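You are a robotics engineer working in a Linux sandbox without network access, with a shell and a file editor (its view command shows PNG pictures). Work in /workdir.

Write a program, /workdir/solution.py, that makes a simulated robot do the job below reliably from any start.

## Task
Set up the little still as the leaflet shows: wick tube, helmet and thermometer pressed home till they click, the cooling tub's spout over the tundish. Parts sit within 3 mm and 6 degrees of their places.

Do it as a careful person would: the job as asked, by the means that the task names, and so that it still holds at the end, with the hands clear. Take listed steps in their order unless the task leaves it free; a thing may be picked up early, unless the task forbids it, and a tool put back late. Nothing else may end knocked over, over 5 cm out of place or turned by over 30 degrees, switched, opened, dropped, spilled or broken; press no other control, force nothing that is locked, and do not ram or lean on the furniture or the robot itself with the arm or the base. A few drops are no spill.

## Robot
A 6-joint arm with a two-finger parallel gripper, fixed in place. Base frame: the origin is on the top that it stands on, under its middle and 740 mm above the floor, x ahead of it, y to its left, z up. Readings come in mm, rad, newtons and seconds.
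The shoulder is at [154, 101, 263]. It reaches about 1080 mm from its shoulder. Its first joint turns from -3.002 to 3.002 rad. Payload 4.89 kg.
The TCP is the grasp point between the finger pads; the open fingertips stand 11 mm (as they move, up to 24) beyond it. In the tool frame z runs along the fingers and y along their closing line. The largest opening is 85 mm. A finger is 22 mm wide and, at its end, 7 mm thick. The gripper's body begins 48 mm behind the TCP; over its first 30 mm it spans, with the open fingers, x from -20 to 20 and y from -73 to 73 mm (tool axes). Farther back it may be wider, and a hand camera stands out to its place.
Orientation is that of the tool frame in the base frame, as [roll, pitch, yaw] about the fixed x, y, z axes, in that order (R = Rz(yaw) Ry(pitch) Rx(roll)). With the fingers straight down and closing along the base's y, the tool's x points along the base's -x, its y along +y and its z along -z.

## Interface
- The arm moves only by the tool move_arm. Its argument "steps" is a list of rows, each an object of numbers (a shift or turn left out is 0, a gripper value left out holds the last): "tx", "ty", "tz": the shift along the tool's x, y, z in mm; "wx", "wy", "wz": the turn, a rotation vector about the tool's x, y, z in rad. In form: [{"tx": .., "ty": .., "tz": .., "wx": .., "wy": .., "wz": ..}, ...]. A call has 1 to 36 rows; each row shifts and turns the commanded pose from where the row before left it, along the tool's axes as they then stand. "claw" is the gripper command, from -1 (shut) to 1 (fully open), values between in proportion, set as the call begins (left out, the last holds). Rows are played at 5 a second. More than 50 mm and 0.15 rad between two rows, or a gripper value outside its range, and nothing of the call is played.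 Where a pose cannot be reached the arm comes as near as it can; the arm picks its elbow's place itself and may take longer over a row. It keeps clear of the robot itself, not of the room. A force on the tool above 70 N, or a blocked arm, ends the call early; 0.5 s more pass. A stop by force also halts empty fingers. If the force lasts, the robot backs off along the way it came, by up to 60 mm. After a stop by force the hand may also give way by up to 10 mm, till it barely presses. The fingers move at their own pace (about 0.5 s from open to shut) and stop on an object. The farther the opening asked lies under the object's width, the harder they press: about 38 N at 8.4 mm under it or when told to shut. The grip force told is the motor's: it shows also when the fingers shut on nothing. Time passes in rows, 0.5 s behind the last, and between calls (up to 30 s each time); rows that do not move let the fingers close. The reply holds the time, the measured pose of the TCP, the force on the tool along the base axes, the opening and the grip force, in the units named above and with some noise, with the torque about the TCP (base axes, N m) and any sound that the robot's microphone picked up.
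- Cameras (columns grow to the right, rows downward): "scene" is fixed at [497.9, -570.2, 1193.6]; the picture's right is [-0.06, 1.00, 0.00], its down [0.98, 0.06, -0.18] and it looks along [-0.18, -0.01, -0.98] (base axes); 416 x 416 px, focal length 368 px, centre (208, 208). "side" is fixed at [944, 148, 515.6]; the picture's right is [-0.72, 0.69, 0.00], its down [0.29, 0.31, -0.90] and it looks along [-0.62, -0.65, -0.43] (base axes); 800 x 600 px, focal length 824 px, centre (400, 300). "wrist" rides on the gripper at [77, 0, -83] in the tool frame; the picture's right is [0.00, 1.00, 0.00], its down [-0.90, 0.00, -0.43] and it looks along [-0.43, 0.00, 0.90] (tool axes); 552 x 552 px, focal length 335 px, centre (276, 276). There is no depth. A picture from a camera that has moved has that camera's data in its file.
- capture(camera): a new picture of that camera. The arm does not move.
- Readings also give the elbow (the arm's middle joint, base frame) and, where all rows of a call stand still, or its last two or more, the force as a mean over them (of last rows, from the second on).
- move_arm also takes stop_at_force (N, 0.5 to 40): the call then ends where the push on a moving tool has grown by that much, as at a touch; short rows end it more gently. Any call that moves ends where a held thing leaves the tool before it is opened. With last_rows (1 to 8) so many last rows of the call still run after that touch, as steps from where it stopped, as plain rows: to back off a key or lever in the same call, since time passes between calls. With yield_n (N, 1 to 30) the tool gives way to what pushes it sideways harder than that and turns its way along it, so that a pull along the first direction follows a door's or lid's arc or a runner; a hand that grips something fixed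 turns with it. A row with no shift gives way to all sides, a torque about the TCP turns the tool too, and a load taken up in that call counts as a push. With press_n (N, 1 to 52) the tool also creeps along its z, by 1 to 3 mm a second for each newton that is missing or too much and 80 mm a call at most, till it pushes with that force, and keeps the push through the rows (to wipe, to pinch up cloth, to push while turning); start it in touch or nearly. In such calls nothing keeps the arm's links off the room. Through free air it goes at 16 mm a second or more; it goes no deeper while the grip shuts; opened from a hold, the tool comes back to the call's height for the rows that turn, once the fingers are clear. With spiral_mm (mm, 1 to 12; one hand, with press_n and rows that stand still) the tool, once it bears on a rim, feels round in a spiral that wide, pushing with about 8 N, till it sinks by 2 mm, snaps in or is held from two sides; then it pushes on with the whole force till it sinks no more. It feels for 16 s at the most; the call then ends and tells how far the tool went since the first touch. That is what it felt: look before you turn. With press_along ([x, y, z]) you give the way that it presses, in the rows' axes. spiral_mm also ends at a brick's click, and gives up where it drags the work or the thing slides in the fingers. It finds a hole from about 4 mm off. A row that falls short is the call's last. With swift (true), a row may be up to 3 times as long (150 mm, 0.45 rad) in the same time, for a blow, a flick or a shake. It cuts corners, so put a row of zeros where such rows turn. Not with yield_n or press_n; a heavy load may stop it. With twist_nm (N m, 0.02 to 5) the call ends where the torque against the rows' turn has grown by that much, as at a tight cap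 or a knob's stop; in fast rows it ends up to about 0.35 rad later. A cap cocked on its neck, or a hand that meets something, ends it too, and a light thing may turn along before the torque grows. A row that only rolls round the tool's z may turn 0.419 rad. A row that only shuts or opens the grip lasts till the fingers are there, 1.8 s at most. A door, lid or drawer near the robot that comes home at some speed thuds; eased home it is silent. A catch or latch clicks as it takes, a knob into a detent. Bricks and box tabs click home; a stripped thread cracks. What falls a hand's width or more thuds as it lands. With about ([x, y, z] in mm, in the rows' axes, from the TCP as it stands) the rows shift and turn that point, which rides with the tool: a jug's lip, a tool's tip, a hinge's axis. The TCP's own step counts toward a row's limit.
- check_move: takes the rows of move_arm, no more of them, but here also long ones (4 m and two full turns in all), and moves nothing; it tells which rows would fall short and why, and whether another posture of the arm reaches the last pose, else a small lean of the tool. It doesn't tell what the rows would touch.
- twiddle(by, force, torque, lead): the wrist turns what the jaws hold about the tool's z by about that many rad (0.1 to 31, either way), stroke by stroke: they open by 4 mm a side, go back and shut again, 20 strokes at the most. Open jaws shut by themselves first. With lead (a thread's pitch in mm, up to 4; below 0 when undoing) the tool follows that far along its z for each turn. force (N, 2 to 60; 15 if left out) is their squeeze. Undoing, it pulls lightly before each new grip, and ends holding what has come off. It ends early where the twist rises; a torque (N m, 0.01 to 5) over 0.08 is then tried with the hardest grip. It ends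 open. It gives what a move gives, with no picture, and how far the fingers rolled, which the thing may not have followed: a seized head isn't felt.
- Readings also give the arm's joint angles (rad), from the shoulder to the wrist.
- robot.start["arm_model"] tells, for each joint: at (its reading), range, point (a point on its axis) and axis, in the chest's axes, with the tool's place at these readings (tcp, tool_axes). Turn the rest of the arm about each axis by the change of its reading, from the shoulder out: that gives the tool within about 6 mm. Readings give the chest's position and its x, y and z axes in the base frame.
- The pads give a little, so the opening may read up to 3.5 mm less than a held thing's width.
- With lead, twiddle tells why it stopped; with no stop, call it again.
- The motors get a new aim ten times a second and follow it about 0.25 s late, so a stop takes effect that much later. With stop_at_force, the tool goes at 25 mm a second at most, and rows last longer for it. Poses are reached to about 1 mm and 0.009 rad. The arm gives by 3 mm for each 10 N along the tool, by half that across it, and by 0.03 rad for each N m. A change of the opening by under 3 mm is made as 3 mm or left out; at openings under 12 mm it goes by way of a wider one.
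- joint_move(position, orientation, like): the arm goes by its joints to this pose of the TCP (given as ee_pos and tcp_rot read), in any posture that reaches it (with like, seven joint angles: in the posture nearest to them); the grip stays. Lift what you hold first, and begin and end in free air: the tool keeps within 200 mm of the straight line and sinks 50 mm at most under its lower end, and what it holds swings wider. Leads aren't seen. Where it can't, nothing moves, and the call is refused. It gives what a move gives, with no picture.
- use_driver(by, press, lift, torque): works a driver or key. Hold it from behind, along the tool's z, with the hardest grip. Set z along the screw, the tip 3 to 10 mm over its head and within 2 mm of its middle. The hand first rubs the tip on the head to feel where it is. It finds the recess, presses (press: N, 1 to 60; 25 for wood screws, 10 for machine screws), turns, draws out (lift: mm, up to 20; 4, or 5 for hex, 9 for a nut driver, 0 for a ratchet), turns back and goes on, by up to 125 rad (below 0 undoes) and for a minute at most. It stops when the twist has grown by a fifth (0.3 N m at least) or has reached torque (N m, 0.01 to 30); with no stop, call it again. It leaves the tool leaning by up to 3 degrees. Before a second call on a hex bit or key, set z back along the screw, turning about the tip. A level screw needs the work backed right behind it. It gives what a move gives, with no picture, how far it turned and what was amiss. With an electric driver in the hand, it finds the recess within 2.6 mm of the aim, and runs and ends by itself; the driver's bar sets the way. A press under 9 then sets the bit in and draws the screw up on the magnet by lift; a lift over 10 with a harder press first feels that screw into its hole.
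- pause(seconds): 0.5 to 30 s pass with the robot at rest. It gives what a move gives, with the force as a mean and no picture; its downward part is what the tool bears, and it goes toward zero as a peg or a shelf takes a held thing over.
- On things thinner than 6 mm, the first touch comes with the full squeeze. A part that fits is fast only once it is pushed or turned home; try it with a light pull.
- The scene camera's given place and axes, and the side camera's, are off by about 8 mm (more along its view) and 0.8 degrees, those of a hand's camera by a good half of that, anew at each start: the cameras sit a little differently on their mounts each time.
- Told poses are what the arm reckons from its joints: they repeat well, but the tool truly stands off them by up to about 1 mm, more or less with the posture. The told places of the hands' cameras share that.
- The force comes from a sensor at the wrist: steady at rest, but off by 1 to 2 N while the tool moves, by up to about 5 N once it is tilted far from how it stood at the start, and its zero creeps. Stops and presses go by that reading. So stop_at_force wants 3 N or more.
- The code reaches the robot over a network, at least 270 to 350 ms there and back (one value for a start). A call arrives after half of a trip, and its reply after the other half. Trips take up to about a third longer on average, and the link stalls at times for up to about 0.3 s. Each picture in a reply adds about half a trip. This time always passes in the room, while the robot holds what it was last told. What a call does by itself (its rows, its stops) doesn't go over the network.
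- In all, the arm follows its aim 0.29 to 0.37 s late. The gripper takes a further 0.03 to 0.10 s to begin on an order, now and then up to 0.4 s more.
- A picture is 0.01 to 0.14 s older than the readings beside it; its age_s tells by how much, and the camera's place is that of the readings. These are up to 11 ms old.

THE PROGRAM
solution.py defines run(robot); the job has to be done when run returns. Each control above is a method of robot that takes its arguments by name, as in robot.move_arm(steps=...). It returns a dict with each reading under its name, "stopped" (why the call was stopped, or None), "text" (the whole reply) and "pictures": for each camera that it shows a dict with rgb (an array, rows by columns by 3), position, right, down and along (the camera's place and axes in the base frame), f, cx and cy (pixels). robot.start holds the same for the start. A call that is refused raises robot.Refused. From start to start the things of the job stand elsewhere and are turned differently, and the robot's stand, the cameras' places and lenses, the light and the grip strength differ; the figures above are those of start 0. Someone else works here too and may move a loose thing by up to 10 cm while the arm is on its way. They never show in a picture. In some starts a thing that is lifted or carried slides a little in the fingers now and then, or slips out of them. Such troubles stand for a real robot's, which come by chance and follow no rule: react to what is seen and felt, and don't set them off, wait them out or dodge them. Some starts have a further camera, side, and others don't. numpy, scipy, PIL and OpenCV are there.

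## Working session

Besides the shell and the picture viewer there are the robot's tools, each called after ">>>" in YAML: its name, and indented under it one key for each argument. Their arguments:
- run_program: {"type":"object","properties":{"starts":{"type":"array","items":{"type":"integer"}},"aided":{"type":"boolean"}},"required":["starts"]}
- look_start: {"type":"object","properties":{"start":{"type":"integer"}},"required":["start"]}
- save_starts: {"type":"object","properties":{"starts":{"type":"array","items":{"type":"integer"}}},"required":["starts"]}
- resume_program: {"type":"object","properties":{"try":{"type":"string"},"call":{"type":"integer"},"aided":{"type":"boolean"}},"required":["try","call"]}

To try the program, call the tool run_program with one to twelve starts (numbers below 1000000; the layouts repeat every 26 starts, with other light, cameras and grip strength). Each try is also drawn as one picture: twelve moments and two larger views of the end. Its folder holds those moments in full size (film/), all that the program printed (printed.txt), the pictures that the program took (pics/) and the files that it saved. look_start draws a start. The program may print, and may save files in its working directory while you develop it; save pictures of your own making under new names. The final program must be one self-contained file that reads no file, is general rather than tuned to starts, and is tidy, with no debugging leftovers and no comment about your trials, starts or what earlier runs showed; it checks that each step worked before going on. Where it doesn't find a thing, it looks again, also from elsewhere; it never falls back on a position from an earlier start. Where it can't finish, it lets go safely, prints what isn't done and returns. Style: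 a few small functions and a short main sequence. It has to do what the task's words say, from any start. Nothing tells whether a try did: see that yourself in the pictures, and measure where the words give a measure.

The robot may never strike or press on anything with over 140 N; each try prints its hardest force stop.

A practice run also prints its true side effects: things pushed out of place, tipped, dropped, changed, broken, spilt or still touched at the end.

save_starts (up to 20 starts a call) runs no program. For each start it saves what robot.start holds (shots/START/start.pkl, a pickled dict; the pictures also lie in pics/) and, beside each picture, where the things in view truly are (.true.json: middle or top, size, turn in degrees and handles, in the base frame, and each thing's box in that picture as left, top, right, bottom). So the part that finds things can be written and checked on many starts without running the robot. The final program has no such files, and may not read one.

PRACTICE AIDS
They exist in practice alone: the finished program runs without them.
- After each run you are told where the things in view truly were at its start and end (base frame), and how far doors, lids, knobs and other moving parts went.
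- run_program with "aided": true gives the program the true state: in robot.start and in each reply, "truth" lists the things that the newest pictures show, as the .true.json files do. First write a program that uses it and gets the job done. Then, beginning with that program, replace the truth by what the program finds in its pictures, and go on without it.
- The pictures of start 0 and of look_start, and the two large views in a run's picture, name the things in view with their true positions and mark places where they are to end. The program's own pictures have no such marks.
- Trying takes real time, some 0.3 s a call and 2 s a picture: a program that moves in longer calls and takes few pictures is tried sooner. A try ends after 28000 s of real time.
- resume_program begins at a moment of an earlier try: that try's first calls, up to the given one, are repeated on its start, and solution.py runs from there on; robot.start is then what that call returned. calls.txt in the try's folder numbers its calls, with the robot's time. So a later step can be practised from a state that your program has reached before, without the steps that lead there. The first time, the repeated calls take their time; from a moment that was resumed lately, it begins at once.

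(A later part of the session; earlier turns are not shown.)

>>> run_program:
  starts: [4002,4007,1002,1021,5000,5001,5002,5003,5004,5005,5006,5007]
  aided: true

```text
start 4002: the program ran to its end; ended at 1511 s after 612 calls; force stops 0; side effects: lt thermometer on the floor; picture: runs/048_start4002/film.png
truly, at the start (base frame, mm): spirit burner middle [432.0, -631.0, 16.0], turned -136.0 degrees; iron trivet middle [236.0, -978.0, 35.0], turned -7.0 degrees; copper boiler middle [301.0, -803.0, 36.0], turned -154.0 degrees; mash sieve middle [485.0, -529.0, 16.0], turned 135.0 degrees; sample flask middle [412.0, -384.0, 22.0], turned -107.0 degrees; enamel tundish middle [44.0, -469.0, 16.0], turned -129.0 degrees; cooling tub middle [461.0, -198.0, 34.0], turned 41.0 degrees; copper worm middle [374.0, -247.0, 20.0], turned 77.0 degrees; swan neck pipe middle [229.0, -251.0, 53.0], turned 90.0 degrees; brass wick tube middle [187.0, -677.0, 10.0], turned -178.0 degrees; copper helmet middle [455.0, -900.0, 35.0], turned -162.0 degrees; still thermometer middle [34.0, -327.0, 12.0], turned 72.0 degrees; leaflet middle [39.0, -839.0, 133.0], turned 92.0 degrees
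truly, at the end (base frame, mm): spirit burner middle [290.0, -631.0, 32.0], turned -151.0 degrees; iron trivet middle [290.0, -629.0, 51.0], turned 90.0 degrees; copper boiler middle [290.0, -629.0, 116.0], turned -151.0 degrees; mash sieve middle [289.0, -630.0, 149.0], turned 104.0 degrees; sample flask middle [350.0, -470.0, 38.0], turned -123.0 degrees; enamel tundish middle [350.0, -470.0, 62.0], turned -114.0 degrees; cooling tub middle [306.0, -470.0, 126.0], turned 91.0 degrees; copper worm middle [289.0, -469.0, 138.0], turned 137.0 degrees; swan neck pipe middle [289.0, -549.0, 206.0], turned 90.0 degrees; brass wick tube middle [290.0, -631.0, 52.0], turned 166.0 degrees; copper helmet middle [289.0, -629.0, 177.0], turned 120.0 degrees; still thermometer middle [2397.0, 339.0, -726.0], turned -122.0 degrees

start 4007: the program ran to its end; ended at 1511 s after 603 calls; force stops 0; side effects: none; picture: runs/048_start4007/film.png
truly, at the start (base frame, mm): spirit burner middle [497.0, -784.0, 16.0], turned -130.0 degrees; iron trivet middle [270.0, -975.0, 35.0], turned -59.0 degrees; copper boiler middle [304.0, -807.0, 36.0], turned -85.0 degrees; mash sieve middle [402.0, -662.0, 16.0], turned 1.0 degrees; sample flask middle [398.0, -90.0, 22.0], turned -21.0 degrees; enamel tundish middle [391.0, -373.0, 16.0], turned 35.0 degrees; cooling tub middle [479.0, -533.0, 34.0], turned 122.0 degrees; copper worm middle [228.0, -383.0, 37.0], turned -139.0 degrees; swan neck pipe middle [230.0, -251.0, 53.0], turned 90.0 degrees; brass wick tube middle [412.0, -153.0, 10.0], turned -15.0 degrees; copper helmet middle [457.0, -913.0, 35.0], turned 93.0 degrees; still thermometer middle [473.0, -342.0, 12.0], turned 16.0 degrees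; leaflet middle [2.0, -800.0, 133.0], turned 85.0 degrees
truly, at the end (base frame, mm): spirit burner middle [289.0, -631.0, 32.0], turned -145.0 degrees; iron trivet middle [290.0, -630.0, 51.0], turned -30.0 degrees; copper boiler middle [290.0, -630.0, 116.0], turned -86.0 degrees; mash sieve middle [289.0, -630.0, 149.0], turned 46.0 degrees; sample flask middle [351.0, -471.0, 38.0], turned -64.0 degrees; enamel tundish middle [351.0, -471.0, 62.0], turned 35.0 degrees; cooling tub middle [308.0, -471.0, 126.0], turned 90.0 degrees; copper worm middle [290.0, -470.0, 138.0], turned -50.0 degrees; swan neck pipe middle [290.0, -550.0, 207.0], turned 90.0 degrees; brass wick tube middle [289.0, -631.0, 52.0], turned -90.0 degrees; copper helmet middle [290.0, -630.0, 177.0], turned 143.0 degrees; still thermometer middle [290.0, -629.0, 252.0], turned 2.0 degrees
flask: something has been moved

start 1002: the program ran to its end; ended at 1431 s after 579 calls; force stops 0; side effects: none; picture: runs/048_start1002/film.png
truly, at the start (base frame, mm): spirit burner middle [387.0, -760.0, 16.0], turned 61.0 degrees; iron trivet middle [383.0, -885.0, 35.0], turned 31.0 degrees; copper boiler middle [393.0, -609.0, 36.0], turned -100.0 degrees; mash sieve middle [515.0, -753.0, 16.0], turned -175.0 degrees; sample flask middle [431.0, -280.0, 22.0], turned 83.0 degrees; enamel tundish middle [279.0, -245.0, 16.0], turned 118.0 degrees; cooling tub middle [404.0, -176.0, 34.0], turned -165.0 degrees; copper worm middle [383.0, 22.0, 20.0], turned -97.0 degrees; swan neck pipe middle [229.0, -101.0, 53.0], turned 90.0 degrees; brass wick tube middle [201.0, -371.0, 10.0], turned 0.0 degrees; copper helmet middle [261.0, -650.0, 35.0], turned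 -72.0 degrees; still thermometer middle [308.0, -68.0, 20.0], turned 64.0 degrees
truly, at the end (base frame, mm): spirit burner middle [290.0, -480.0, 32.0], turned 31.0 degrees; iron trivet middle [290.0, -480.0, 51.0], turned -30.0 degrees; copper boiler middle [290.0, -479.0, 116.0], turned -106.0 degrees; mash sieve middle [289.0, -479.0, 149.0], turned 171.0 degrees; sample flask middle [349.0, -320.0, 38.0], turned 125.0 degrees; enamel tundish middle [349.0, -320.0, 62.0], turned 24.0 degrees; cooling tub middle [307.0, -320.0, 126.0], turned 92.0 degrees; copper worm middle [290.0, -320.0, 138.0], turned 150.0 degrees; swan neck pipe middle [290.0, -400.0, 207.0], turned 89.0 degrees; brass wick tube middle [290.0, -480.0, 52.0], turned 29.0 degrees; copper helmet middle [290.0, -479.0, 177.0], turned -63.0 degrees; still thermometer middle [289.0, -480.0, 252.0], turned -56.0 degrees

start 1021: the program ran to its end; ended at 1623 s after 662 calls; force stops 0; side effects: none; picture: runs/048_start1021/film.png
truly, at the start (base frame, mm): spirit burner middle [463.0, -551.0, 16.0], turned 67.0 degrees; iron trivet middle [331.0, -945.0, 35.0], turned 108.0 degrees; copper boiler middle [363.0, -784.0, 36.0], turned 49.0 degrees; mash sieve middle [478.0, -816.0, 16.0], turned -119.0 degrees; sample flask middle [427.0, -420.0, 22.0], turned 72.0 degrees; enamel tundish middle [173.0, -408.0, 16.0], turned -4.0 degrees; cooling tub middle [424.0, -285.0, 34.0], turned -96.0 degrees; copper worm middle [357.0, -285.0, 20.0], turned 65.0 degrees; swan neck pipe middle [229.0, -201.0, 53.0], turned 90.0 degrees; brass wick tube middle [171.0, -541.0, 10.0], turned -14.0 degrees; copper helmet middle [221.0, -780.0, 35.0], turned -143.0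 degrees; still thermometer middle [351.0, -129.0, 12.0], turned 128.0 degrees
truly, at the end (base frame, mm): spirit burner middle [289.0, -579.0, 32.0], turned 53.0 degrees; iron trivet middle [289.0, -580.0, 51.0], turned 90.0 degrees; copper boiler middle [289.0, -580.0, 116.0], turned 48.0 degrees; mash sieve middle [288.0, -580.0, 149.0], turned -118.0 degrees; sample flask middle [349.0, -420.0, 38.0], turned 118.0 degrees; enamel tundish middle [349.0, -420.0, 62.0], turned 41.0 degrees; cooling tub middle [306.0, -419.0, 126.0], turned 90.0 degrees; copper worm middle [289.0, -420.0, 138.0], turned 174.0 degrees; swan neck pipe middle [289.0, -501.0, 206.0], turned 90.0 degrees; brass wick tube middle [289.0, -579.0, 52.0], turned -14.0 degrees; copper helmet middle [289.0, -580.0, 177.0], turned 79.0 degrees; still thermometer middle [288.0, -580.0, 252.0], turned 97.0 degrees
helmet: something has been moved
helmet: it slipped out of the fingers

start 5000: the program ran to its end; ended at 1691 s after 673 calls; force stops 0; side effects: none; picture: runs/048_start5000/film.png
truly, at the start (base frame, mm): spirit burner middle [186.0, -636.0, 16.0], turned -70.0 degrees; iron trivet middle [240.0, -846.0, 35.0], turned -59.0 degrees; copper boiler middle [283.0, -696.0, 36.0], turned 93.0 degrees; mash sieve middle [447.0, -438.0, 16.0], turned -158.0 degrees; sample flask middle [377.0, -204.0, 22.0], turned -124.0 degrees; enamel tundish middle [224.0, -306.0, 10.0], turned -178.0 degrees; cooling tub middle [478.0, -282.0, 34.0], turned -21.0 degrees; copper worm middle [257.0, -191.0, 28.0], turned -80.0 degrees; swan neck pipe middle [229.0, -151.0, 53.0], turned 90.0 degrees; brass wick tube middle [505.0, -46.0, 10.0], turned -85.0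 degrees; copper helmet middle [455.0, -622.0, 35.0], turned 178.0 degrees; still thermometer middle [215.0, -437.0, 9.0], turned -137.0 degrees; leaflet middle [14.0, -709.0, 133.0], turned 99.0 degrees
truly, at the end (base frame, mm): spirit burner middle [290.0, -530.0, 32.0], turned -55.0 degrees; iron trivet middle [289.0, -530.0, 51.0], turned -30.0 degrees; copper boiler middle [288.0, -529.0, 116.0], turned 92.0 degrees; mash sieve middle [288.0, -529.0, 149.0], turned -175.0 degrees; sample flask middle [349.0, -371.0, 38.0], turned -138.0 degrees; enamel tundish middle [349.0, -371.0, 62.0], turned -107.0 degrees; cooling tub middle [307.0, -370.0, 126.0], turned 90.0 degrees; copper worm middle [290.0, -370.0, 138.0], turned -134.0 degrees; swan neck pipe middle [289.0, -450.0, 206.0], turned 90.0 degrees; brass wick tube middle [290.0, -530.0, 52.0], turned -145.0 degrees; copper helmet middle [288.0, -529.0, 177.0], turned 164.0 degrees; still thermometer middle [290.0, -529.0, 252.0], turned -136.0 degrees

start 5001: the program ran to its end; ended at 1421 s after 605 calls; force stops 0; side effects: none; picture: runs/048_start5001/film.png
truly, at the start (base frame, mm): spirit burner middle [446.0, -916.0, 16.0], turned -81.0 degrees; iron trivet middle [352.0, -934.0, 35.0], turned -91.0 degrees; copper boiler middle [322.0, -740.0, 36.0], turned -152.0 degrees; mash sieve middle [462.0, -522.0, 16.0], turned 142.0 degrees; sample flask middle [483.0, -434.0, 22.0], turned -70.0 degrees; enamel tundish middle [420.0, -87.0, 16.0], turned -172.0 degrees; cooling tub middle [486.0, -244.0, 34.0], turned 125.0 degrees; copper worm middle [369.0, -305.0, 42.0], turned 101.0 degrees; swan neck pipe middle [230.0, -201.0, 53.0], turned 90.0 degrees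; brass wick tube middle [428.0, -320.0, 10.0], turned -69.0 degrees; copper helmet middle [452.0, -700.0, 35.0], turned -66.0 degrees; still thermometer middle [163.0, -473.0, 12.0], turned -169.0 degrees
truly, at the end (base frame, mm): spirit burner middle [289.0, -579.0, 32.0], turned -171.0 degrees; iron trivet middle [290.0, -580.0, 51.0], turned -30.0 degrees; copper boiler middle [291.0, -578.0, 116.0], turned -151.0 degrees; mash sieve middle [291.0, -579.0, 149.0], turned 130.0 degrees; sample flask middle [350.0, -420.0, 38.0], turned -117.0 degrees; enamel tundish middle [350.0, -420.0, 62.0], turned 159.0 degrees; cooling tub middle [307.0, -421.0, 126.0], turned 90.0 degrees; copper worm middle [289.0, -419.0, 138.0], turned 86.0 degrees; swan neck pipe middle [289.0, -499.0, 207.0], turned 91.0 degrees; copper helmet middle [291.0, -578.0, 177.0], turned -18.0 degrees; still thermometer middle [291.0, -578.0, 252.0], turned -154.0 degrees
helmet: something has been moved

start 5002: the program ran to its end; ended at 1810 s after 706 calls; force stops 0; side effects: none; picture: runs/048_start5002/film.png
truly, at the start (base frame, mm): spirit burner middle [425.0, -457.0, 16.0], turned 50.0 degrees; iron trivet middle [390.0, -630.0, 35.0], turned -102.0 degrees; copper boiler middle [263.0, -935.0, 36.0], turned 15.0 degrees; mash sieve middle [420.0, -343.0, 16.0], turned 139.0 degrees; sample flask middle [403.0, -530.0, 22.0], turned -106.0 degrees; enamel tundish middle [400.0, -129.0, 16.0], turned 58.0 degrees; cooling tub middle [384.0, -261.0, 34.0], turned -84.0 degrees; copper worm middle [-1.0, -382.0, 42.0], turned 22.0 degrees; swan neck pipe middle [179.0, -201.0, 53.0], turned 90.0 degrees; brass wick tube middle [283.0,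 -186.0, 8.0], turned -88.0 degrees; copper helmet middle [451.0, -837.0, 35.0], turned -54.0 degrees; still thermometer middle [375.0, -45.0, 12.0], turned -67.0 degrees
truly, at the end (base frame, mm): spirit burner middle [240.0, -580.0, 32.0], turned 12.0 degrees; iron trivet middle [239.0, -580.0, 51.0], turned -150.0 degrees; copper boiler middle [239.0, -579.0, 116.0], turned -44.0 degrees; mash sieve middle [240.0, -578.0, 149.0], turned 84.0 degrees; sample flask middle [299.0, -420.0, 38.0], turned -137.0 degrees; enamel tundish middle [299.0, -420.0, 62.0], turned 12.0 degrees; cooling tub middle [257.0, -420.0, 126.0], turned 89.0 degrees; copper worm middle [240.0, -419.0, 138.0], turned 49.0 degrees; swan neck pipe middle [239.0, -500.0, 206.0], turned 90.0 degrees; brass wick tube middle [240.0, -580.0, 52.0], turned 73.0 degrees; copper helmet middle [239.0, -579.0, 177.0], turned -126.0 degrees; still thermometer middle [239.0, -580.0, 252.0], turned -112.0 degrees
wick tube: it slipped out of the fingers

start 5003: the program ran to its end; ended at 2665 s after 1012 calls; force stops 0; side effects: none; picture: runs/048_start5003/film.png
truly, at the start (base frame, mm): spirit burner middle [491.0, -363.0, 16.0], turned 132.0 degrees; iron trivet middle [257.0, -673.0, 35.0], turned 152.0 degrees; copper boiler middle [413.0, -694.0, 36.0], turned 110.0 degrees; mash sieve middle [439.0, -582.0, 16.0], turned -69.0 degrees; sample flask middle [480.0, -250.0, 22.0], turned -67.0 degrees; enamel tundish middle [127.0, -401.0, 16.0], turned 69.0 degrees; cooling tub middle [409.0, -143.0, 34.0], turned 68.0 degrees; copper worm middle [419.0, -15.0, 42.0], turned 20.0 degrees; swan neck pipe middle [230.0, -100.0, 53.0], turned 90.0 degrees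; brass wick tube middle [382.0, -219.0, 10.0], turned -103.0 degrees; copper helmet middle [475.0, -807.0, 35.0], turned 172.0 degrees; still thermometer middle [408.0, -421.0, 12.0], turned -104.0 degrees
truly, at the end (base frame, mm): spirit burner middle [291.0, -479.0, 32.0], turned 117.0 degrees; iron trivet middle [290.0, -479.0, 51.0], turned -150.0 degrees; copper boiler middle [291.0, -480.0, 116.0], turned 109.0 degrees; mash sieve middle [291.0, -480.0, 149.0], turned -68.0 degrees; sample flask middle [350.0, -318.0, 38.0], turned -80.0 degrees; enamel tundish middle [350.0, -318.0, 62.0], turned 175.0 degrees; cooling tub middle [306.0, -319.0, 126.0], turned 90.0 degrees; copper worm middle [289.0, -319.0, 138.0], turned -24.0 degrees; swan neck pipe middle [290.0, -401.0, 206.0], turned 91.0 degrees; brass wick tube middle [291.0, -479.0, 52.0], turned -87.0 degrees; copper helmet middle [291.0, -480.0, 177.0], turned 162.0 degrees; still thermometer middle [-11.0, -129.0, 9.0], turned 47.0 degrees
thermometer: it does not sit right
thermometer: there is no way to take hold of it
thermometer: there is no way to take hold of it
thermometer: there is no way to take hold of it
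thermometer: there is no way to take hold of it
thermometer: there is no way to take hold of it
thermometer: there is no way to take hold of it
thermometer: there is no way to take hold of it
thermometer: there is no way to take hold of it
thermometer: there is no way to take hold of it
thermometer: there is no way to take hold of it
thermometer: there is no way to take hold of it
thermometer: there is no way to take hold of it
thermometer: there is no way to take hold of it
thermometer: there is no way to take hold of it
thermometer: there is no way to take hold of it
thermometer: there is no way to take hold of it
thermometer: there is no way to take hold of it
thermometer: there is no way to take hold of it
Stopped, as the thermometer could not be put in place. Not done: thermometer.

start 5004: the program ran to its end; ended at 1275 s after 562 calls; force stops 0; side effects: none; picture: runs/048_start5004/film.png
truly, at the start (base frame, mm): spirit burner middle [338.0, -748.0, 16.0], turned -43.0 degrees; iron trivet middle [252.0, -856.0, 35.0], turned -80.0 degrees; copper boiler middle [461.0, -668.0, 36.0], turned -118.0 degrees; mash sieve middle [157.0, -445.0, 16.0], turned -18.0 degrees; sample flask middle [479.0, -409.0, 22.0], turned -160.0 degrees; enamel tundish middle [170.0, -325.0, 16.0], turned 64.0 degrees; cooling tub middle [424.0, -166.0, 34.0], turned -55.0 degrees; copper worm middle [390.0, -322.0, 42.0], turned -75.0 degrees; swan neck pipe middle [229.0, -201.0, 53.0], turned 90.0 degrees; brass wick tube middle [144.0, -385.0, 10.0], turned -8.0 degrees; copper helmet middle [399.0, -837.0, 35.0], turned -84.0 degrees; still thermometer middle [478.0, -272.0, 12.0], turned 162.0 degrees
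truly, at the end (base frame, mm): spirit burner middle [290.0, -580.0, 32.0], turned -44.0 degrees; iron trivet middle [290.0, -580.0, 51.0], turned -150.0 degrees; copper boiler middle [289.0, -580.0, 116.0], turned -134.0 degrees; mash sieve middle [289.0, -579.0, 149.0], turned -2.0 degrees; sample flask middle [349.0, -420.0, 38.0], turned -160.0 degrees; enamel tundish middle [349.0, -420.0, 62.0], turned 78.0 degrees; cooling tub middle [306.0, -420.0, 126.0], turned 91.0 degrees; copper worm middle [289.0, -420.0, 138.0], turned -88.0 degrees; swan neck pipe middle [289.0, -501.0, 206.0], turned 90.0 degrees; brass wick tube middle [290.0, -580.0, 52.0], turned -6.0 degrees; copper helmet middle [289.0, -580.0, 177.0], turned -89.0 degrees; still thermometer middle [289.0, -580.0, 252.0], turned 131.0 degrees

start 5005: the program ran to its end; ended at 1768 s after 714 calls; force stops 0; side effects: none; picture: runs/048_start5005/film.png
truly, at the start (base frame, mm): spirit burner middle [384.0, -796.0, 16.0], turned -179.0 degrees; iron trivet middle [235.0, -930.0, 35.0], turned 37.0 degrees; copper boiler middle [269.0, -749.0, 36.0], turned 137.0 degrees; mash sieve middle [415.0, -523.0, 16.0], turned -98.0 degrees; sample flask middle [436.0, -617.0, 22.0], turned 126.0 degrees; enamel tundish middle [160.0, -463.0, 16.0], turned -78.0 degrees; cooling tub middle [-16.0, -549.0, 34.0], turned -104.0 degrees; copper worm middle [409.0, -429.0, 42.0], turned 51.0 degrees; swan neck pipe middle [179.0, -251.0, 53.0], turned 90.0 degrees; brass wick tube middle [140.0, -631.0, 10.0], turned -44.0 degrees; copper helmet middle [351.0, -931.0, 35.0], turned -88.0 degrees; still thermometer middle [367.0, -625.0, 12.0], turned -3.0 degrees
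truly, at the end (base frame, mm): spirit burner middle [240.0, -630.0, 32.0], turned 167.0 degrees; iron trivet middle [240.0, -631.0, 51.0], turned -30.0 degrees; copper boiler middle [240.0, -630.0, 116.0], turned 121.0 degrees; mash sieve middle [239.0, -630.0, 149.0], turned -116.0 degrees; sample flask middle [299.0, -471.0, 38.0], turned 157.0 degrees; enamel tundish middle [299.0, -471.0, 62.0], turned 102.0 degrees; cooling tub middle [256.0, -470.0, 126.0], turned 90.0 degrees; copper worm middle [239.0, -470.0, 138.0], turned 27.0 degrees; swan neck pipe middle [240.0, -552.0, 206.0], turned 90.0 degrees; brass wick tube middle [240.0, -630.0, 52.0], turned 1.0 degrees; copper helmet middle [240.0, -630.0, 177.0], turned 19.0 degrees; still thermometer middle [240.0, -631.0, 252.0], turned 28.0 degrees
swan neck: it slipped out of the fingers
swan neck: it slipped out of the fingers

start 5006: the program ran to its end; ended at 1635 s after 629 calls; force stops 0; side effects: none; picture: runs/048_start5006/film.png
truly, at the start (base frame, mm): spirit burner middle [387.0, -760.0, 16.0], turned 61.0 degrees; iron trivet middle [383.0, -885.0, 35.0], turned 31.0 degrees; copper boiler middle [393.0, -609.0, 36.0], turned -100.0 degrees; mash sieve middle [515.0, -753.0, 16.0], turned -175.0 degrees; sample flask middle [431.0, -280.0, 22.0], turned 83.0 degrees; enamel tundish middle [279.0, -245.0, 16.0], turned 118.0 degrees; cooling tub middle [404.0, -176.0, 34.0], turned -165.0 degrees; copper worm middle [383.0, 22.0, 20.0], turned -97.0 degrees; swan neck pipe middle [229.0, -101.0, 53.0], turned 90.0 degrees; brass wick tube middle [201.0, -371.0, 10.0], turned 0.0 degrees; copper helmet middle [261.0, -650.0, 35.0], turned -72.0 degrees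; still thermometer middle [308.0, -68.0, 20.0], turned 64.0 degrees
truly, at the end (base frame, mm): spirit burner middle [289.0, -480.0, 32.0], turned 76.0 degrees; iron trivet middle [289.0, -479.0, 51.0], turned -150.0 degrees; copper boiler middle [289.0, -479.0, 116.0], turned -118.0 degrees; mash sieve middle [289.0, -479.0, 149.0], turned -176.0 degrees; sample flask middle [349.0, -320.0, 38.0], turned 173.0 degrees; enamel tundish middle [349.0, -320.0, 62.0], turned 29.0 degrees; cooling tub middle [305.0, -320.0, 126.0], turned 90.0 degrees; copper worm middle [289.0, -319.0, 138.0], turned 54.0 degrees; swan neck pipe middle [289.0, -400.0, 206.0], turned 90.0 degrees; brass wick tube middle [289.0, -480.0, 52.0], turned 30.0 degrees; copper helmet middle [289.0, -479.0, 177.0], turned -52.0 degrees; still thermometer middle [289.0, -479.0, 252.0], turned -22.0 degrees
burner: something is in the fingers' way

start 5007: the program ran to its end; ended at 1353 s after 578 calls; force stops 0; side effects: none; picture: runs/048_start5007/film.png
truly, at the start (base frame, mm): spirit burner middle [433.0, -821.0, 16.0], turned -150.0 degrees; iron trivet middle [181.0, -1010.0, 35.0], turned 119.0 degrees; copper boiler middle [243.0, -805.0, 36.0], turned 114.0 degrees; mash sieve middle [427.0, -537.0, 16.0], turned -48.0 degrees; sample flask middle [425.0, -618.0, 22.0], turned 38.0 degrees; enamel tundish middle [396.0, -147.0, 16.0], turned 70.0 degrees; cooling tub middle [404.0, -361.0, 34.0], turned -91.0 degrees; copper worm middle [313.0, -370.0, 42.0], turned 25.0 degrees; swan neck pipe middle [180.0, -251.0, 53.0], turned 90.0 degrees; brass wick tube middle [328.0, -179.0, 10.0], turned -94.0 degrees; copper helmet middle [313.0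, -977.0, 35.0], turned -51.0 degrees; still thermometer middle [394.0, -221.0, 12.0], turned 159.0 degrees
truly, at the end (base frame, mm): spirit burner middle [240.0, -629.0, 32.0], turned -166.0 degrees; iron trivet middle [240.0, -630.0, 51.0], turned -150.0 degrees; copper boiler middle [240.0, -630.0, 116.0], turned 115.0 degrees; mash sieve middle [240.0, -630.0, 149.0], turned -62.0 degrees; sample flask middle [300.0, -471.0, 38.0], turned 37.0 degrees; enamel tundish middle [300.0, -471.0, 62.0], turned 39.0 degrees; cooling tub middle [256.0, -470.0, 126.0], turned 90.0 degrees; copper worm middle [239.0, -470.0, 138.0], turned 20.0 degrees; swan neck pipe middle [240.0, -551.0, 206.0], turned 90.0 degrees; brass wick tube middle [240.0, -629.0, 52.0], turned -124.0 degrees; copper helmet middle [240.0, -630.0, 177.0], turned -113.0 degrees; still thermometer middle [240.0, -630.0, 252.0], turned 128.0 degrees
```

```bash
cd /workdir; for r in 4002 5003; do echo "-- $r"; awk '/== swan neck/{f=1} f' runs/048_start$r/trace.txt | grep -vE "identify|locate|plan_move|misfit tund" | cut -c1-190 | head -32; done
```

```text
-- 4002
#488 == swan neck 1206.6 try 0 err [-0.  -1.1 -0.7] tilt 0.0/0 yaw 0.1
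#505   take width 8.9 F [ 1.2  0.9 -2.8]
#514   carry True calls 9 37s
#515   held_pose 0.56->0.56 d 0.0 a 0.0 err [-1.6 -1.2 -0.9] tilt 0.3/1 yaw -0.1
#515   sighted helmet [0.3 0.1] + [0. 0.]
#520   lower True [-0.7 -0.6 -0.5] F [-0.1  1.   0.6]
#523   press clicked False sank [ 0.  -0.2  0. ] calls 3 F [ 0.1  0.2 12.5]
#528   seat True [-0.2 -0.5 -0.5] F [-1.1 -1.5  3.7]
#533   misfit swan neck 0.31 score 0.66 crown [0.8 0.4 0.8] err [-1.1 -0.5  1.3] tilt 1.2/0 yaw 0.2
#533   sighted swan neck [0. 0.] + [-0.2 -0.1]
#533 PRINT swan neck: in place
#533 == thermometer 1310.0 try 0 err [-0.1 -0.4  0. ] tilt 0.0/0
#550   take width 27.1 F [ 1.2  0.9 -0.9]
#554   jogged 0.02 -> 0.84 tilt 5 -> 22 at [ 343.  -343.1   33.3]
#554   jogged 0.21 -> 0.85 tilt 11 -> 22 at [ 343.3 -343.8   33. ]
#554   held_pose (transit) 0.02->0.85 d 9.3 a 60.3 err [2.3 0.2 1. ] tilt 21.8/4
#554   carry False calls 4 27s 10s
#562   carry True calls 8 37s
#563   held_pose 0.41->0.78 d 0.8 a 0.0 err [ 2.4 -0.7 -0.7] tilt 0.3/18
#563   sighted swan neck [-0.  0.] + [0. 0.]
#568   lower True [-0.1  0.6 10.2] F [ 0.  -0.3  1.7]
#576    MOVE thermometer:follow<shift<press<seat<put<move_home [] wrist_force: [4.7, -0.3, 16.8] | gripper_width: 27.1 | heard: pop
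#577    MOVE thermometer:follow<shift<press<seat<put<move_home [] wrist_force: [4.3, -1.1, 20.4] | gripper_width: 27.1 | heard: snap
#577   press clicked True sank [  2.2  -1.8 -11.1] calls 9 F [ 2.3 -2.4 20.7]
#582   seat True [ 1.7 -1.1 -0.6] F [ 0.4 -1.2  4.8]
#583    MOVE thermometer:jaws<release<put<move_home ['claw'] wrist_force: [2.0, 1.2, 0.2] | gripper_width: 40.1 | heard: thud, thud, thud, thud
#584    MOVE thermometer:follow<release<put<move_home [] wrist_force: [1.3, 1.0, -0.1] | gripper_width: 40.1 | heard: thud, thud, thud, thud
#585    TRUTH MOVED worm [289.0, -470.0, 138.0] [286.0, -469.0, 138.0] 4
#585    TRUTH MOVED pipe [290.0, -550.0, 206.0] [284.0, -550.0, 206.0] 7
#588   misfit thermometer inf score -0.05 crown [ 1.7 -1.1 -0.5] err [-2105.3  -969.    977.5] tilt 0.1/90
#588   sighted thermometer [0. 0.] + [-0.1  0. ]
#588 PRINT thermometer: in place
-- 5003
#462 == swan neck 1058.4 try 0 err [-0.5  1.4 -0.7] tilt 0.0/0 yaw 0.2
#481   take width 8.8 F [-0.7 -0.9  0.1]
#489   held_pose (transit) 0.39->0.59 d 12.1 a 0.2 err [-0.9  4.3 -8.6] tilt 0.4/2 yaw 0.1
#489   carry False calls 8 43s 10s
#491   carry True calls 2 2s
#492   held_pose 0.49->0.54 d 0.1 a 0.2 err [-1.   4.8 -8.7] tilt 0.1/2 yaw 0.1
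#492   sighted helmet [0.7 0.2] + [-0.  0.]
#497   lower True [-0.5  0.4  0.4] F [ 0.  -0.3  0.8]
#503   press clicked False sank [ 0.3 -0.3 -9.8] calls 6 F [-0.2  2.1  9.4]
#505   seat True [-0.2  0.  -9.4] F [0.2 0.9 3.8]
#510   misfit swan neck 1.66 score 0.58 crown [ 0.2 -2.8 -0.5] err [-0.4  3.7  5.7] tilt 4.0/0 yaw 0.1
#518   straighten 
#522   misfit swan neck 0.57 score 0.53 crown [-0.5  1.1 -2.2] err [ 0.4  3.3 -2.3] tilt 2.2/0 yaw -0.3
#522   sighted swan neck [0. 0.] + [-0.   0.1]
#522 PRINT swan neck: in place
#522 == thermometer 1197.9 try 0 err [0.4 2.7 0. ] tilt 0.0/0
#540   take width 27.6 F [0.8 1.3 0.3]
#547   carry True calls 7 36s
#548   held_pose 0.42->0.83 d 1.0 a 0.0 err [ 0.7  1.2 -1. ] tilt 0.5/1
#548   sighted swan neck [ 0.1 -0.2] + [-0.  0.]
#553   lower True [-0.6  0.  10.3] F [0.1 0.8 1. ]
#567   press clicked False sank [  0.3   0.5 -17.5] calls 14 F [-0.2  0.  27.8]
#574   seat True [-0.2  0.8 -7.2] F [-0.5  0.2  4.7]
#595   press clicked False sank [ 0.3 -0.8 -0.3] calls 11 F [ 0.4  3.4 53.4]
#601    MOVE thermometer:follow<shift<push_home<move_home [] wrist_force: [0.5, 0.7, 0.0] | gripper_width: 0.0 | heard: thud, thud
#602   push_home 
#605   misfit thermometer inf score -0.03 crown [-0.1  0.6 -7.2] err [ 300.5 -345.   235.8] tilt 0.2/48
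#605 PRINT thermometer: it does not sit right
#606   let_go 
#617   find_nearby thermometer err [ 300.5 -345.   235.8] tilt 0.2/48
#622   misfit swan neck 0.34 score 0.54 crown [0.6 0.1 0.7] err [0.1 3.7 1.3] tilt 1.1/0 yaw 0.1
#628   recheck 
```

```bash
cd /workdir && ls && wc -l src/* && cat src/j_job.py
```

```text
__pycache__
data
dev
logs
pics
runs
shots
solution.py
src
start0
view
   108 src/a_head.py
   140 src/b_model.py
   236 src/c_parts.py
   223 src/d_view.py
   289 src/e_find.py
   114 src/f_arm.py
   366 src/g_plan.py
   194 src/h_move.py
   231 src/i_look.py
   397 src/j_job.py
  2298 total
# ---------------------------------------------------------------- putting the still together

FIRM, HARD = 9.0, 52.0      # pushes, in newtons, that bed a part down and that make any catch take
BRINK = 170.0               # farther in front of the board's middle than this, the table's edge is near
LEG = 14                    # a load is looked at after so many steps


def take(arm, plan):
    """Goes to a part, making sure up to the last that it is there, grips it and lifts it."""
    arm.plan, part = plan, plan.part
    planned, grasp, views = part.pose, inverse(part.pose) @ plan.pick, []
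    arm.approach(plan.pick, plan.width + PLAY)
    for distance in (HOVER, 0):
        views.append(arm.look())
        if lose_moved(arm, views[-1:], part.middle):
            raise Trouble("something has been moved")
        locate(part, views, arm.others(part))
        pick = part.nearest(part.pose, planned) @ grasp
        if differ(pick, plan.pick, 6, 0.2):
            raise Trouble("it has moved")
        arm.settle(backed(pick, distance))
        if distance and arm.feel(pick, 6, 5):
            raise Trouble("something is in the fingers' way")
    arm.grip(part, plan.width)
    with suppress(Trouble):
        locate(part, [arm.look()], arm.others(part), gripped=True)
    arm.hold(part, part.pose)
    arm.shift(UP * plan.lift)


def credit(distance, angle):
    """How readily it is believed that a load has moved so far in the fingers."""
    return 1 - np.minimum(0.035 * distance, 0.2) - min(2.5 * angle, 0.2)


def swung(part, view, pads, down, closing):
    """The likeliest few poses of a part that has slid and swung between the pads, or drooped to one side of them."""
    swings = np.arange(-60, 61) * min(0.09, 2.5 / part.shape.reach)
    droops = swings if abs((part.middle - pads) @ closing) > 25 else [0]
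    turns = [a * closing + b * np.cross(down, closing) for a, b in itertools.product(swings, droops)
             if np.hypot(a, b) < (0.28 if a and b else 1.6)]
    slides, guesses = np.arange(0, 19, 2), []
    for turn in turns:
        pose = nudged(part.pose, np.r_[0, 0, 0, turn], pads)
        scores = agreement(part.shape, pose, [view], [], np.outer(slides, down)) * credit(slides, np.linalg.norm(turn))
        guesses.append((scores.max(), frame(slides[scores.argmax()] * down) @ pose))
    return [pose for _, pose in sorted(guesses, key=lambda guess: -guess[0])[:6]]


def held_pose(arm, view):
    """The load's pose as a view shows it; the one that it was thought to have if it doesn't show well enough."""
    part, tool = arm.load, arm.tool
    across, closing, along = tool[:3, :3].T
    down, pads = unit(closing * closing[2] - UP), apply(tool, (0, 0, fingertip(arm.opening) - 8))
    turns = [0.03 * np.r_[np.cross(axis, part.middle - pads), axis] for axis in (closing, across, along)]
    freedoms = np.array([np.r_[way, 0, 0, 0] for way in (down, np.cross(down, closing), closing)] + turns)

    def merit(pose):
        return agreement(part.shape, pose, [view], [])[0] * credit(*apart(pose, part.pose))

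    fits = [fit(part.shape, pose, [view], freedoms, count=500, hold=(10, 400, 200, 30, 100, 100))
            for pose in [part.pose, *swung(part, view, pads, down, closing)]]
    best = max(fit(part.shape, part.pose, [view], freedoms[:3], count=500, hold=(30, 30, 200)), *fits, key=merit)
    if merit(best) < 0.2:
        best = max((jogged(part.shape, pose, [view], [], 1.5, 0.1) for pose in (part.pose, best)), key=merit)
        return best if merit(best) > 0.23 else part.pose
    rolled = turned(part.shape, best, [view], [], 0.14) if part.fold == 1 else best
    return rolled if apart(rolled, best)[1] > 0.045 else best


def carry(arm, goal, board):
    """Takes the load to a tool pose, low and feeling its way; tells whether it still sits in the hand as it did."""
    def fall(tool):
        pose = tool @ arm.in_hand
        return underside(arm.load.shape, pose) + max(-BRINK - (inverse(board.pose) @ pose)[1, 3], 0)

    poses = find_low_route(arm.tool, goal, arm.room, fall)
    if poses is None:
        raise Trouble("there is no free way to carry it")
    for leg in (poses[first:first + LEG + 1] for first in range(0, len(poses) - 1, LEG)):
        touched = arm.play(leg, stop_at_force=10)
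        if differ(seen := held_pose(arm, arm.look()), arm.load.pose, 6, 0.12):
            arm.hold(arm.load, seen)
            return False
        if touched or differ(arm.tool, leg[-1], 15, 0.1):
            raise Trouble("it does not get through")
    arm.settle(goal, 1)
    return True


def arm_error(arm, view, board):
    """The shift by which the board shows off its place: the arm's own error in this posture."""
    seen = fit(board.shape, board.pose, [view], ON_TABLE[:2], arm.others(board), count=900, hold=10)
    return seen @ inverse(board.pose)


def sighted(arm, thing, mouth, radius, views, error=np.eye(4)):
    """A copy of a thing, shifted so that the portion round its mouth suits the views."""
    portion = thing.shape.portion(lambda points: np.linalg.norm(points - mouth, axis=1) < radius)
    seen = fit(portion, error @ thing.pose, views, ON_TABLE[:2], arm.others(thing), count=400, hold=20)
    return replace(thing, pose=seen)


def aim(arm, part, board):
    """From over the seat, finds the tool's pose that puts the load into it."""
    view = arm.look()
    arm.hold(part, held_pose(arm, view))
    mouth = part.seat + UP * part.entry
    base = sighted(arm, part.base, mouth, 22 + part.shape.half[1], [view], arm_error(arm, view, board))
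    return part.nearest(replace(part, base=base).home, part.pose) @ inverse(arm.in_hand)


def lower(arm, part, drop, slack):
    """Feels the load down into its seat, down a chamfer or round a spiral if need be; tells whether it is in."""
    arm.settle(raised(drop, part.entry + 4), 0.2)
    if not arm.feel(raised(drop, -15), 7, 2):
        raise Trouble("there is nothing where its seat should be")
    for feeling in ({}, {"spiral_mm": 4}):
        if arm.tool[2, 3] - drop[2, 3] > slack:
            arm.play([np.eye(4)] * 9, press_n=12, press_along=[float(-z) for z in arm.tool[2, :3]], **feeling)
    return arm.tool[2, 3] - drop[2, 3] <= slack


def press(arm, unloaded, force):
    """Pushes straight down, harder and harder, up to a force or a click."""
    for _ in range(14):
        push = arm.force - unloaded
        if arm.clicked or push[2] > force:
            break
        arm.shift((*0.08 * push[:2], -2.2))


def ease(arm, unloaded):
    """Gives way till the hand hardly presses any more."""
    for _ in range(5):
        push = arm.force - unloaded
        if push[2] < 6 and np.linalg.norm(push[:2]) < 2.5:
            break
        arm.shift((*0.1 * push[:2], 0.15 * max(push[2] - 2, 0)))


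def seat(arm, part, drop, slack):
    """Lowers the load and presses it home; tells whether it is in."""
    unloaded = arm.force
    entered = lower(arm, part, drop, slack)
    if entered:
        press(arm, unloaded, HARD if part.clicks else FIRM)
        ease(arm, unloaded)
        drift = (arm.tool - drop)[:3, 3] * (1, 1, 0)
        if 0.4 < np.linalg.norm(drift) < 2:
            arm.shift(-drift)
    ease(arm, unloaded)
    return arm.clicked or (entered and (not part.clicks or arm.tool[2, 3] - drop[2, 3] < part.slack / 2))


def hover(arm, part, drop, board):
    """Carries the load over its seat, turning the hand anew if it swings; gives the tool's pose that puts it in."""
    height = part.entry + ABOVE
    for _ in range(5):
        if carry(arm, raised(drop, height), board) and not differ(aimed := aim(arm, part, board), drop, 12, 0.15):
            return aimed
        tools = part.likenesses(part.home) @ inverse(arm.in_hand)
        drop, _ = best_tool(tools, arm.opening, arm.others(part), height, arm.awkwardness, WORST)
        if drop is None:
            break
    raise Trouble("it has swung too far in the fingers")


def put(arm, part, drop, board):
    """Carries the load to its seat and leaves it there, pressed home if it is to click."""
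    for trust in (3.5 * part.base.wobbly, 0, 0):    # a spiral may cock it in a base that can lean, so that comes last
        drop = hover(arm, part, drop, board)
        if seat(arm, part, drop, part.slack + trust):
            arm.release()
            return
        arm.shift(UP * (drop[2, 3] + part.entry + ABOVE - arm.tool[2, 3]))
    raise Trouble("it does not go into its seat")


def push_home(arm, part):
    """Presses on a part's top with the shut fingertips."""
    top = apply(part.pose, part.crown)
    tools = [frame(top) @ spin(turn) @ pitch(np.pi) @ frame((0, 0, -fingertip(0))) for turn in all_round(15)]
    tool, _ = best_tool(np.array(tools), 0, arm.others(part), 25, arm.awkwardness, WORST)
    if tool is None:
        raise Trouble("there is no way to press on it")
    arm.jaws(0)
    arm.travel(raised(tool, 25), 0.3)
    unloaded = arm.force
    if arm.feel(raised(tool, -5), 7, 2):
        press(arm, unloaded, HARD)
        ease(arm, unloaded)
    arm.shift(UP * HOVER)
    arm.jaws(WIDE)


def misfit(arm, part, board, views=()):
    """Looks at a part in its seat from two sides; tells how far off it is, in shares of what is allowed."""
    others, home = arm.others(part), part.nearest(part.home, part.pose)
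    with suppress(Trouble):
        views = arm.look_round(part.home_middle, 140 + part.shape.reach, 2, part, views)
    for view in views:
        view.told = inverse(arm_error(arm, view, board)) @ view.told
    upright = turned(part.shape, home, views, others)
    leaning = [upright @ spin(turn) @ pitch(0.07) @ spin(-turn) for turn in all_round(60)]
    spans, hold = (4, 3, 3, 2, 2, 1.5, 1.5, 1, 1, 1), (3, 3, 3, 0.3, 0.3, 3)
    fits = [fit(part.shape, pose, views, TWISTS, others, spans, 500, hold) for pose in [upright, part.pose, *leaning]]
    scores = [agreement(part.shape, pose, views, others)[0] - 0.04 * (pose is not fits[0]) for pose in fits]
    if max(scores) < 0.2:
        return np.inf, views
    part.pose = fits[np.argmax(scores)]
    home = part.nearest(part.home, part.pose)
    x, y, z = apply(part.pose - home, [part.shape.middle, part.crown]).T
    return max(*np.hypot(x, y) / 3, z[0] / 3, apart(part.pose, home)[1] / 0.07), views


def note_seated(arm, part, views):
    """Notes a seated part as upright and at its seat's height, with its mouth where the views show it."""
    x, y, _ = apply(part.pose, part.crown)
    part.pose = frame((x, y, part.home[2, 3])) @ spin(heading(part.pose[:3, 0]))
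    part.pose = sighted(arm, part, part.crown, 12 + 1.2 * part.shape.half[1], views).pose
    part.seated = True


def recheck(arm, parts, board):
    """Looks again at the seated parts that are on top, and notes any that has been knocked out of place."""
    for number, part in reversed(list(enumerate(parts))):
        if part.seated and not part.clicks and not any(
                other.seated and (other.bridges_to is part or np.linalg.norm((other.pose - part.pose)[:2, 3]) < 10)
                for other in parts[number + 1:]):
            noted = part.pose
            off, views = misfit(arm, part, board)
            if views and off > (1.4 if part.shape.reach > 35 else 3):
                print(f"{part.name}: it has been knocked out of place")
                part.seated = False
            else:
                part.pose = noted


def is_near_home(part):
    return not part.clicks and np.linalg.norm(part.middle - part.home_middle) < 12


def leans(part):
    """Whether a part stands in its seat, but aslant."""
    x, y, z = (part.pose - part.home)[:3, 3]
    return part.wobbly and np.hypot(x, y) < 6 and z < 3 and tilt_of(part.pose) > 0.02


def straighten(arm, part, board):
    """Shuts the jaws on a leaning part just where it belongs, which sets it straight in its play."""
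    lean, upright = unit(part.pose[:3, 2] * (1, 1, 0)), replace(part, pose=part.nearest(part.home, part.pose))

    def awkwardness(tool):
        return arm.awkwardness(tool) + 12 * (part.fold == ROUND) * (1 - abs(tool[:3, 1] @ lean))

    plan = planner(upright, arm.others(part), awkwardness)(part.likenesses(upright.pose), 0)
    if plan:
        arm.approach(plan.pick, plan.width + 2 * PLAY)
        if not arm.feel(arm_error(arm, arm.look(), board) @ plan.pick, 6, 5):
            arm.jaws(0)
            arm.jaws(plan.width + PLAY)
        arm.release()


def sits_right(arm, part, board, views=()):
    """Notes a part as seated if it has clicked, or if it shows in its place, set straight first if need be."""
    off, views = misfit(arm, part, board, views)
    for allowed in (0.75, 0.9, 1, 1):
        if off > allowed and leans(part):
            straighten(arm, part, board)
            off, views = misfit(arm, part, board)
    part.seated = False
    if arm.clicked if part.clicks else off < 1 + 0.05 * min(part.tries, 10):
        note_seated(arm, part, views)
    return part.seated


def set_down(arm, drop, board):
    """Puts the load down gently, the tool at about this pose, and lets go of it."""
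    for _ in range(3):
        height = next((height for height in (10, 20, 35) if arm.room(raised(drop, height)) > 3), 60)
        if carry(arm, raised(drop, height), board):
            break
    arm.feel(raised(arm.tool, -arm.tool[2, 3]), 6, 2)
    arm.release()


def push_free(arm, part):
    """Pushes a part that can't be taken where it lies to where there is more room."""
    first, last = plan_push(part, arm.others(part), arm.awkwardness)
    arm.shunned.append(first)
    arm.approach(first, 0)
    if not arm.feel(first, 6, 5):
        arm.feel(last, 6)
        part.lose()
    arm.shift(UP * HOVER)


def rearrange(arm, part, board, spots):
    """Makes a part easier to take: lays it elsewhere, moves a neighbour aside, or pushes it free."""
    things, neighbours = arm.others(part), [other for other in arm.loose if other is not part and not arm.missing]
    plan = (plan_regrip(part, spots, things, arm.awkwardness)
            or plan_clearing(part, neighbours, spots, things, arm.awkwardness))
    if plan is None:
        push_free(arm, part)
    else:
        take(arm, plan)
        set_down(arm, plan.drop, board)
        if plan.part is not part:
            study(arm, plan.part, board)


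def move_home(arm, plan, board):
    """Takes a part to its seat and makes sure that it sits right."""
    take(arm, plan)
    put(arm, plan.part, plan.drop, board)
    if plan.part.clicks and not arm.clicked:
        push_home(arm, plan.part)
    if not sits_right(arm, plan.part, board, [arm.look()]):
        raise Trouble("it does not sit right")


def let_go(arm, board):
    """Frees the hand after a mishap; a loose load goes back to where it was taken from."""
    with suppress(Trouble):
        if arm.load and not arm.clicked:
            set_down(arm, arm.plan.pick, board)
            return
    with suppress(Trouble):
        if arm.load:
            arm.feel(raised(arm.tool, -arm.tool[2, 3]), 6)
        arm.release()


def install(arm, part, board, spots):
    """One try at putting a part in place, or at making that easier if tries keep failing; tells if it went well."""
    arm.plan, arm.heard = None, ""
    try:
        if is_near_home(part) and sits_right(arm, part, board):
            return True
        if part.tries % 5 < 4 and (plan := plan_move(part, arm.others(part), arm.awkwardness)):
            move_home(arm, plan, board)
        else:
            rearrange(arm, part, board, spots)
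        return True
    except Trouble as trouble:
        print(f"{part.name}: {trouble}")
        arm.shunned += [arm.plan.pick, arm.plan.drop] if arm.plan else []
        let_go(arm, board)
        if part.clicks and arm.clicked and part.pose is not None:
            note_seated(arm, part, [])
        return part.seated


def take_stock(arm, part, parts, board):
    """Finds out how things lie after a mishap with a part."""
    if part.pose is not None:
        from_above(arm, find_nearby, part)
    for other in parts:
        search(arm, other, board)
    recheck(arm, parts, board)


def assemble(arm, parts, board):
    """Puts the parts in their places in turn, trying again after a mishap."""
    places = [part.foot for part in parts if part.pose is not None] + [board.pose[:3, 3]]
    spots = np.array([a + share * (b - a) for a, b in itertools.permutations(places, 2) for share in (0, 0.25, 0.5)])
    while part := next((part for part in parts if not part.seated), None):
        if part.tries == 20:
            raise Trouble(f"the {part.name} could not be put in place")
        if part.tries or part.pose is None or tilt_of(part.pose) > 0.1:
            study(arm, part, board)
        if part.pose is None or not install(arm, part, board, spots):
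            take_stock(arm, part, parts, board)
        elif part.seated:
            print(f"{part.name}: in place")
        part.tries += 1
        if all(part.seated for part in parts):
            recheck(arm, parts, board)


def run(robot):
    board = Thing("base board", board_shape(), top=16, seated=True)
    rack = Thing("rack", rack_shape(), top=8, holder=True)
    leaflet = Thing("leaflet", leaflet_shape(), motley=True)
    wall, stand = Thing("wall", wall_shape()), Thing("stand", stand_shape(), pose=np.eye(4))
    parts = still_parts(board)
    arm = Arm(robot, [*parts, board, rack, leaflet, wall, stand])
    try:
        find_everything(arm, board, rack, leaflet, wall, parts)
        assemble(arm, parts, board)
        if not sits_right(arm, next(part for part in parts if part.bridges_to), board):
            raise Trouble("the swan neck does not stay straight")
    except Trouble as trouble:
        print(f"Stopped, as {trouble}. Not done: {', '.join(part.name for part in parts if not part.seated)}.")
    arm.rise_to(OVER_ALL)
```

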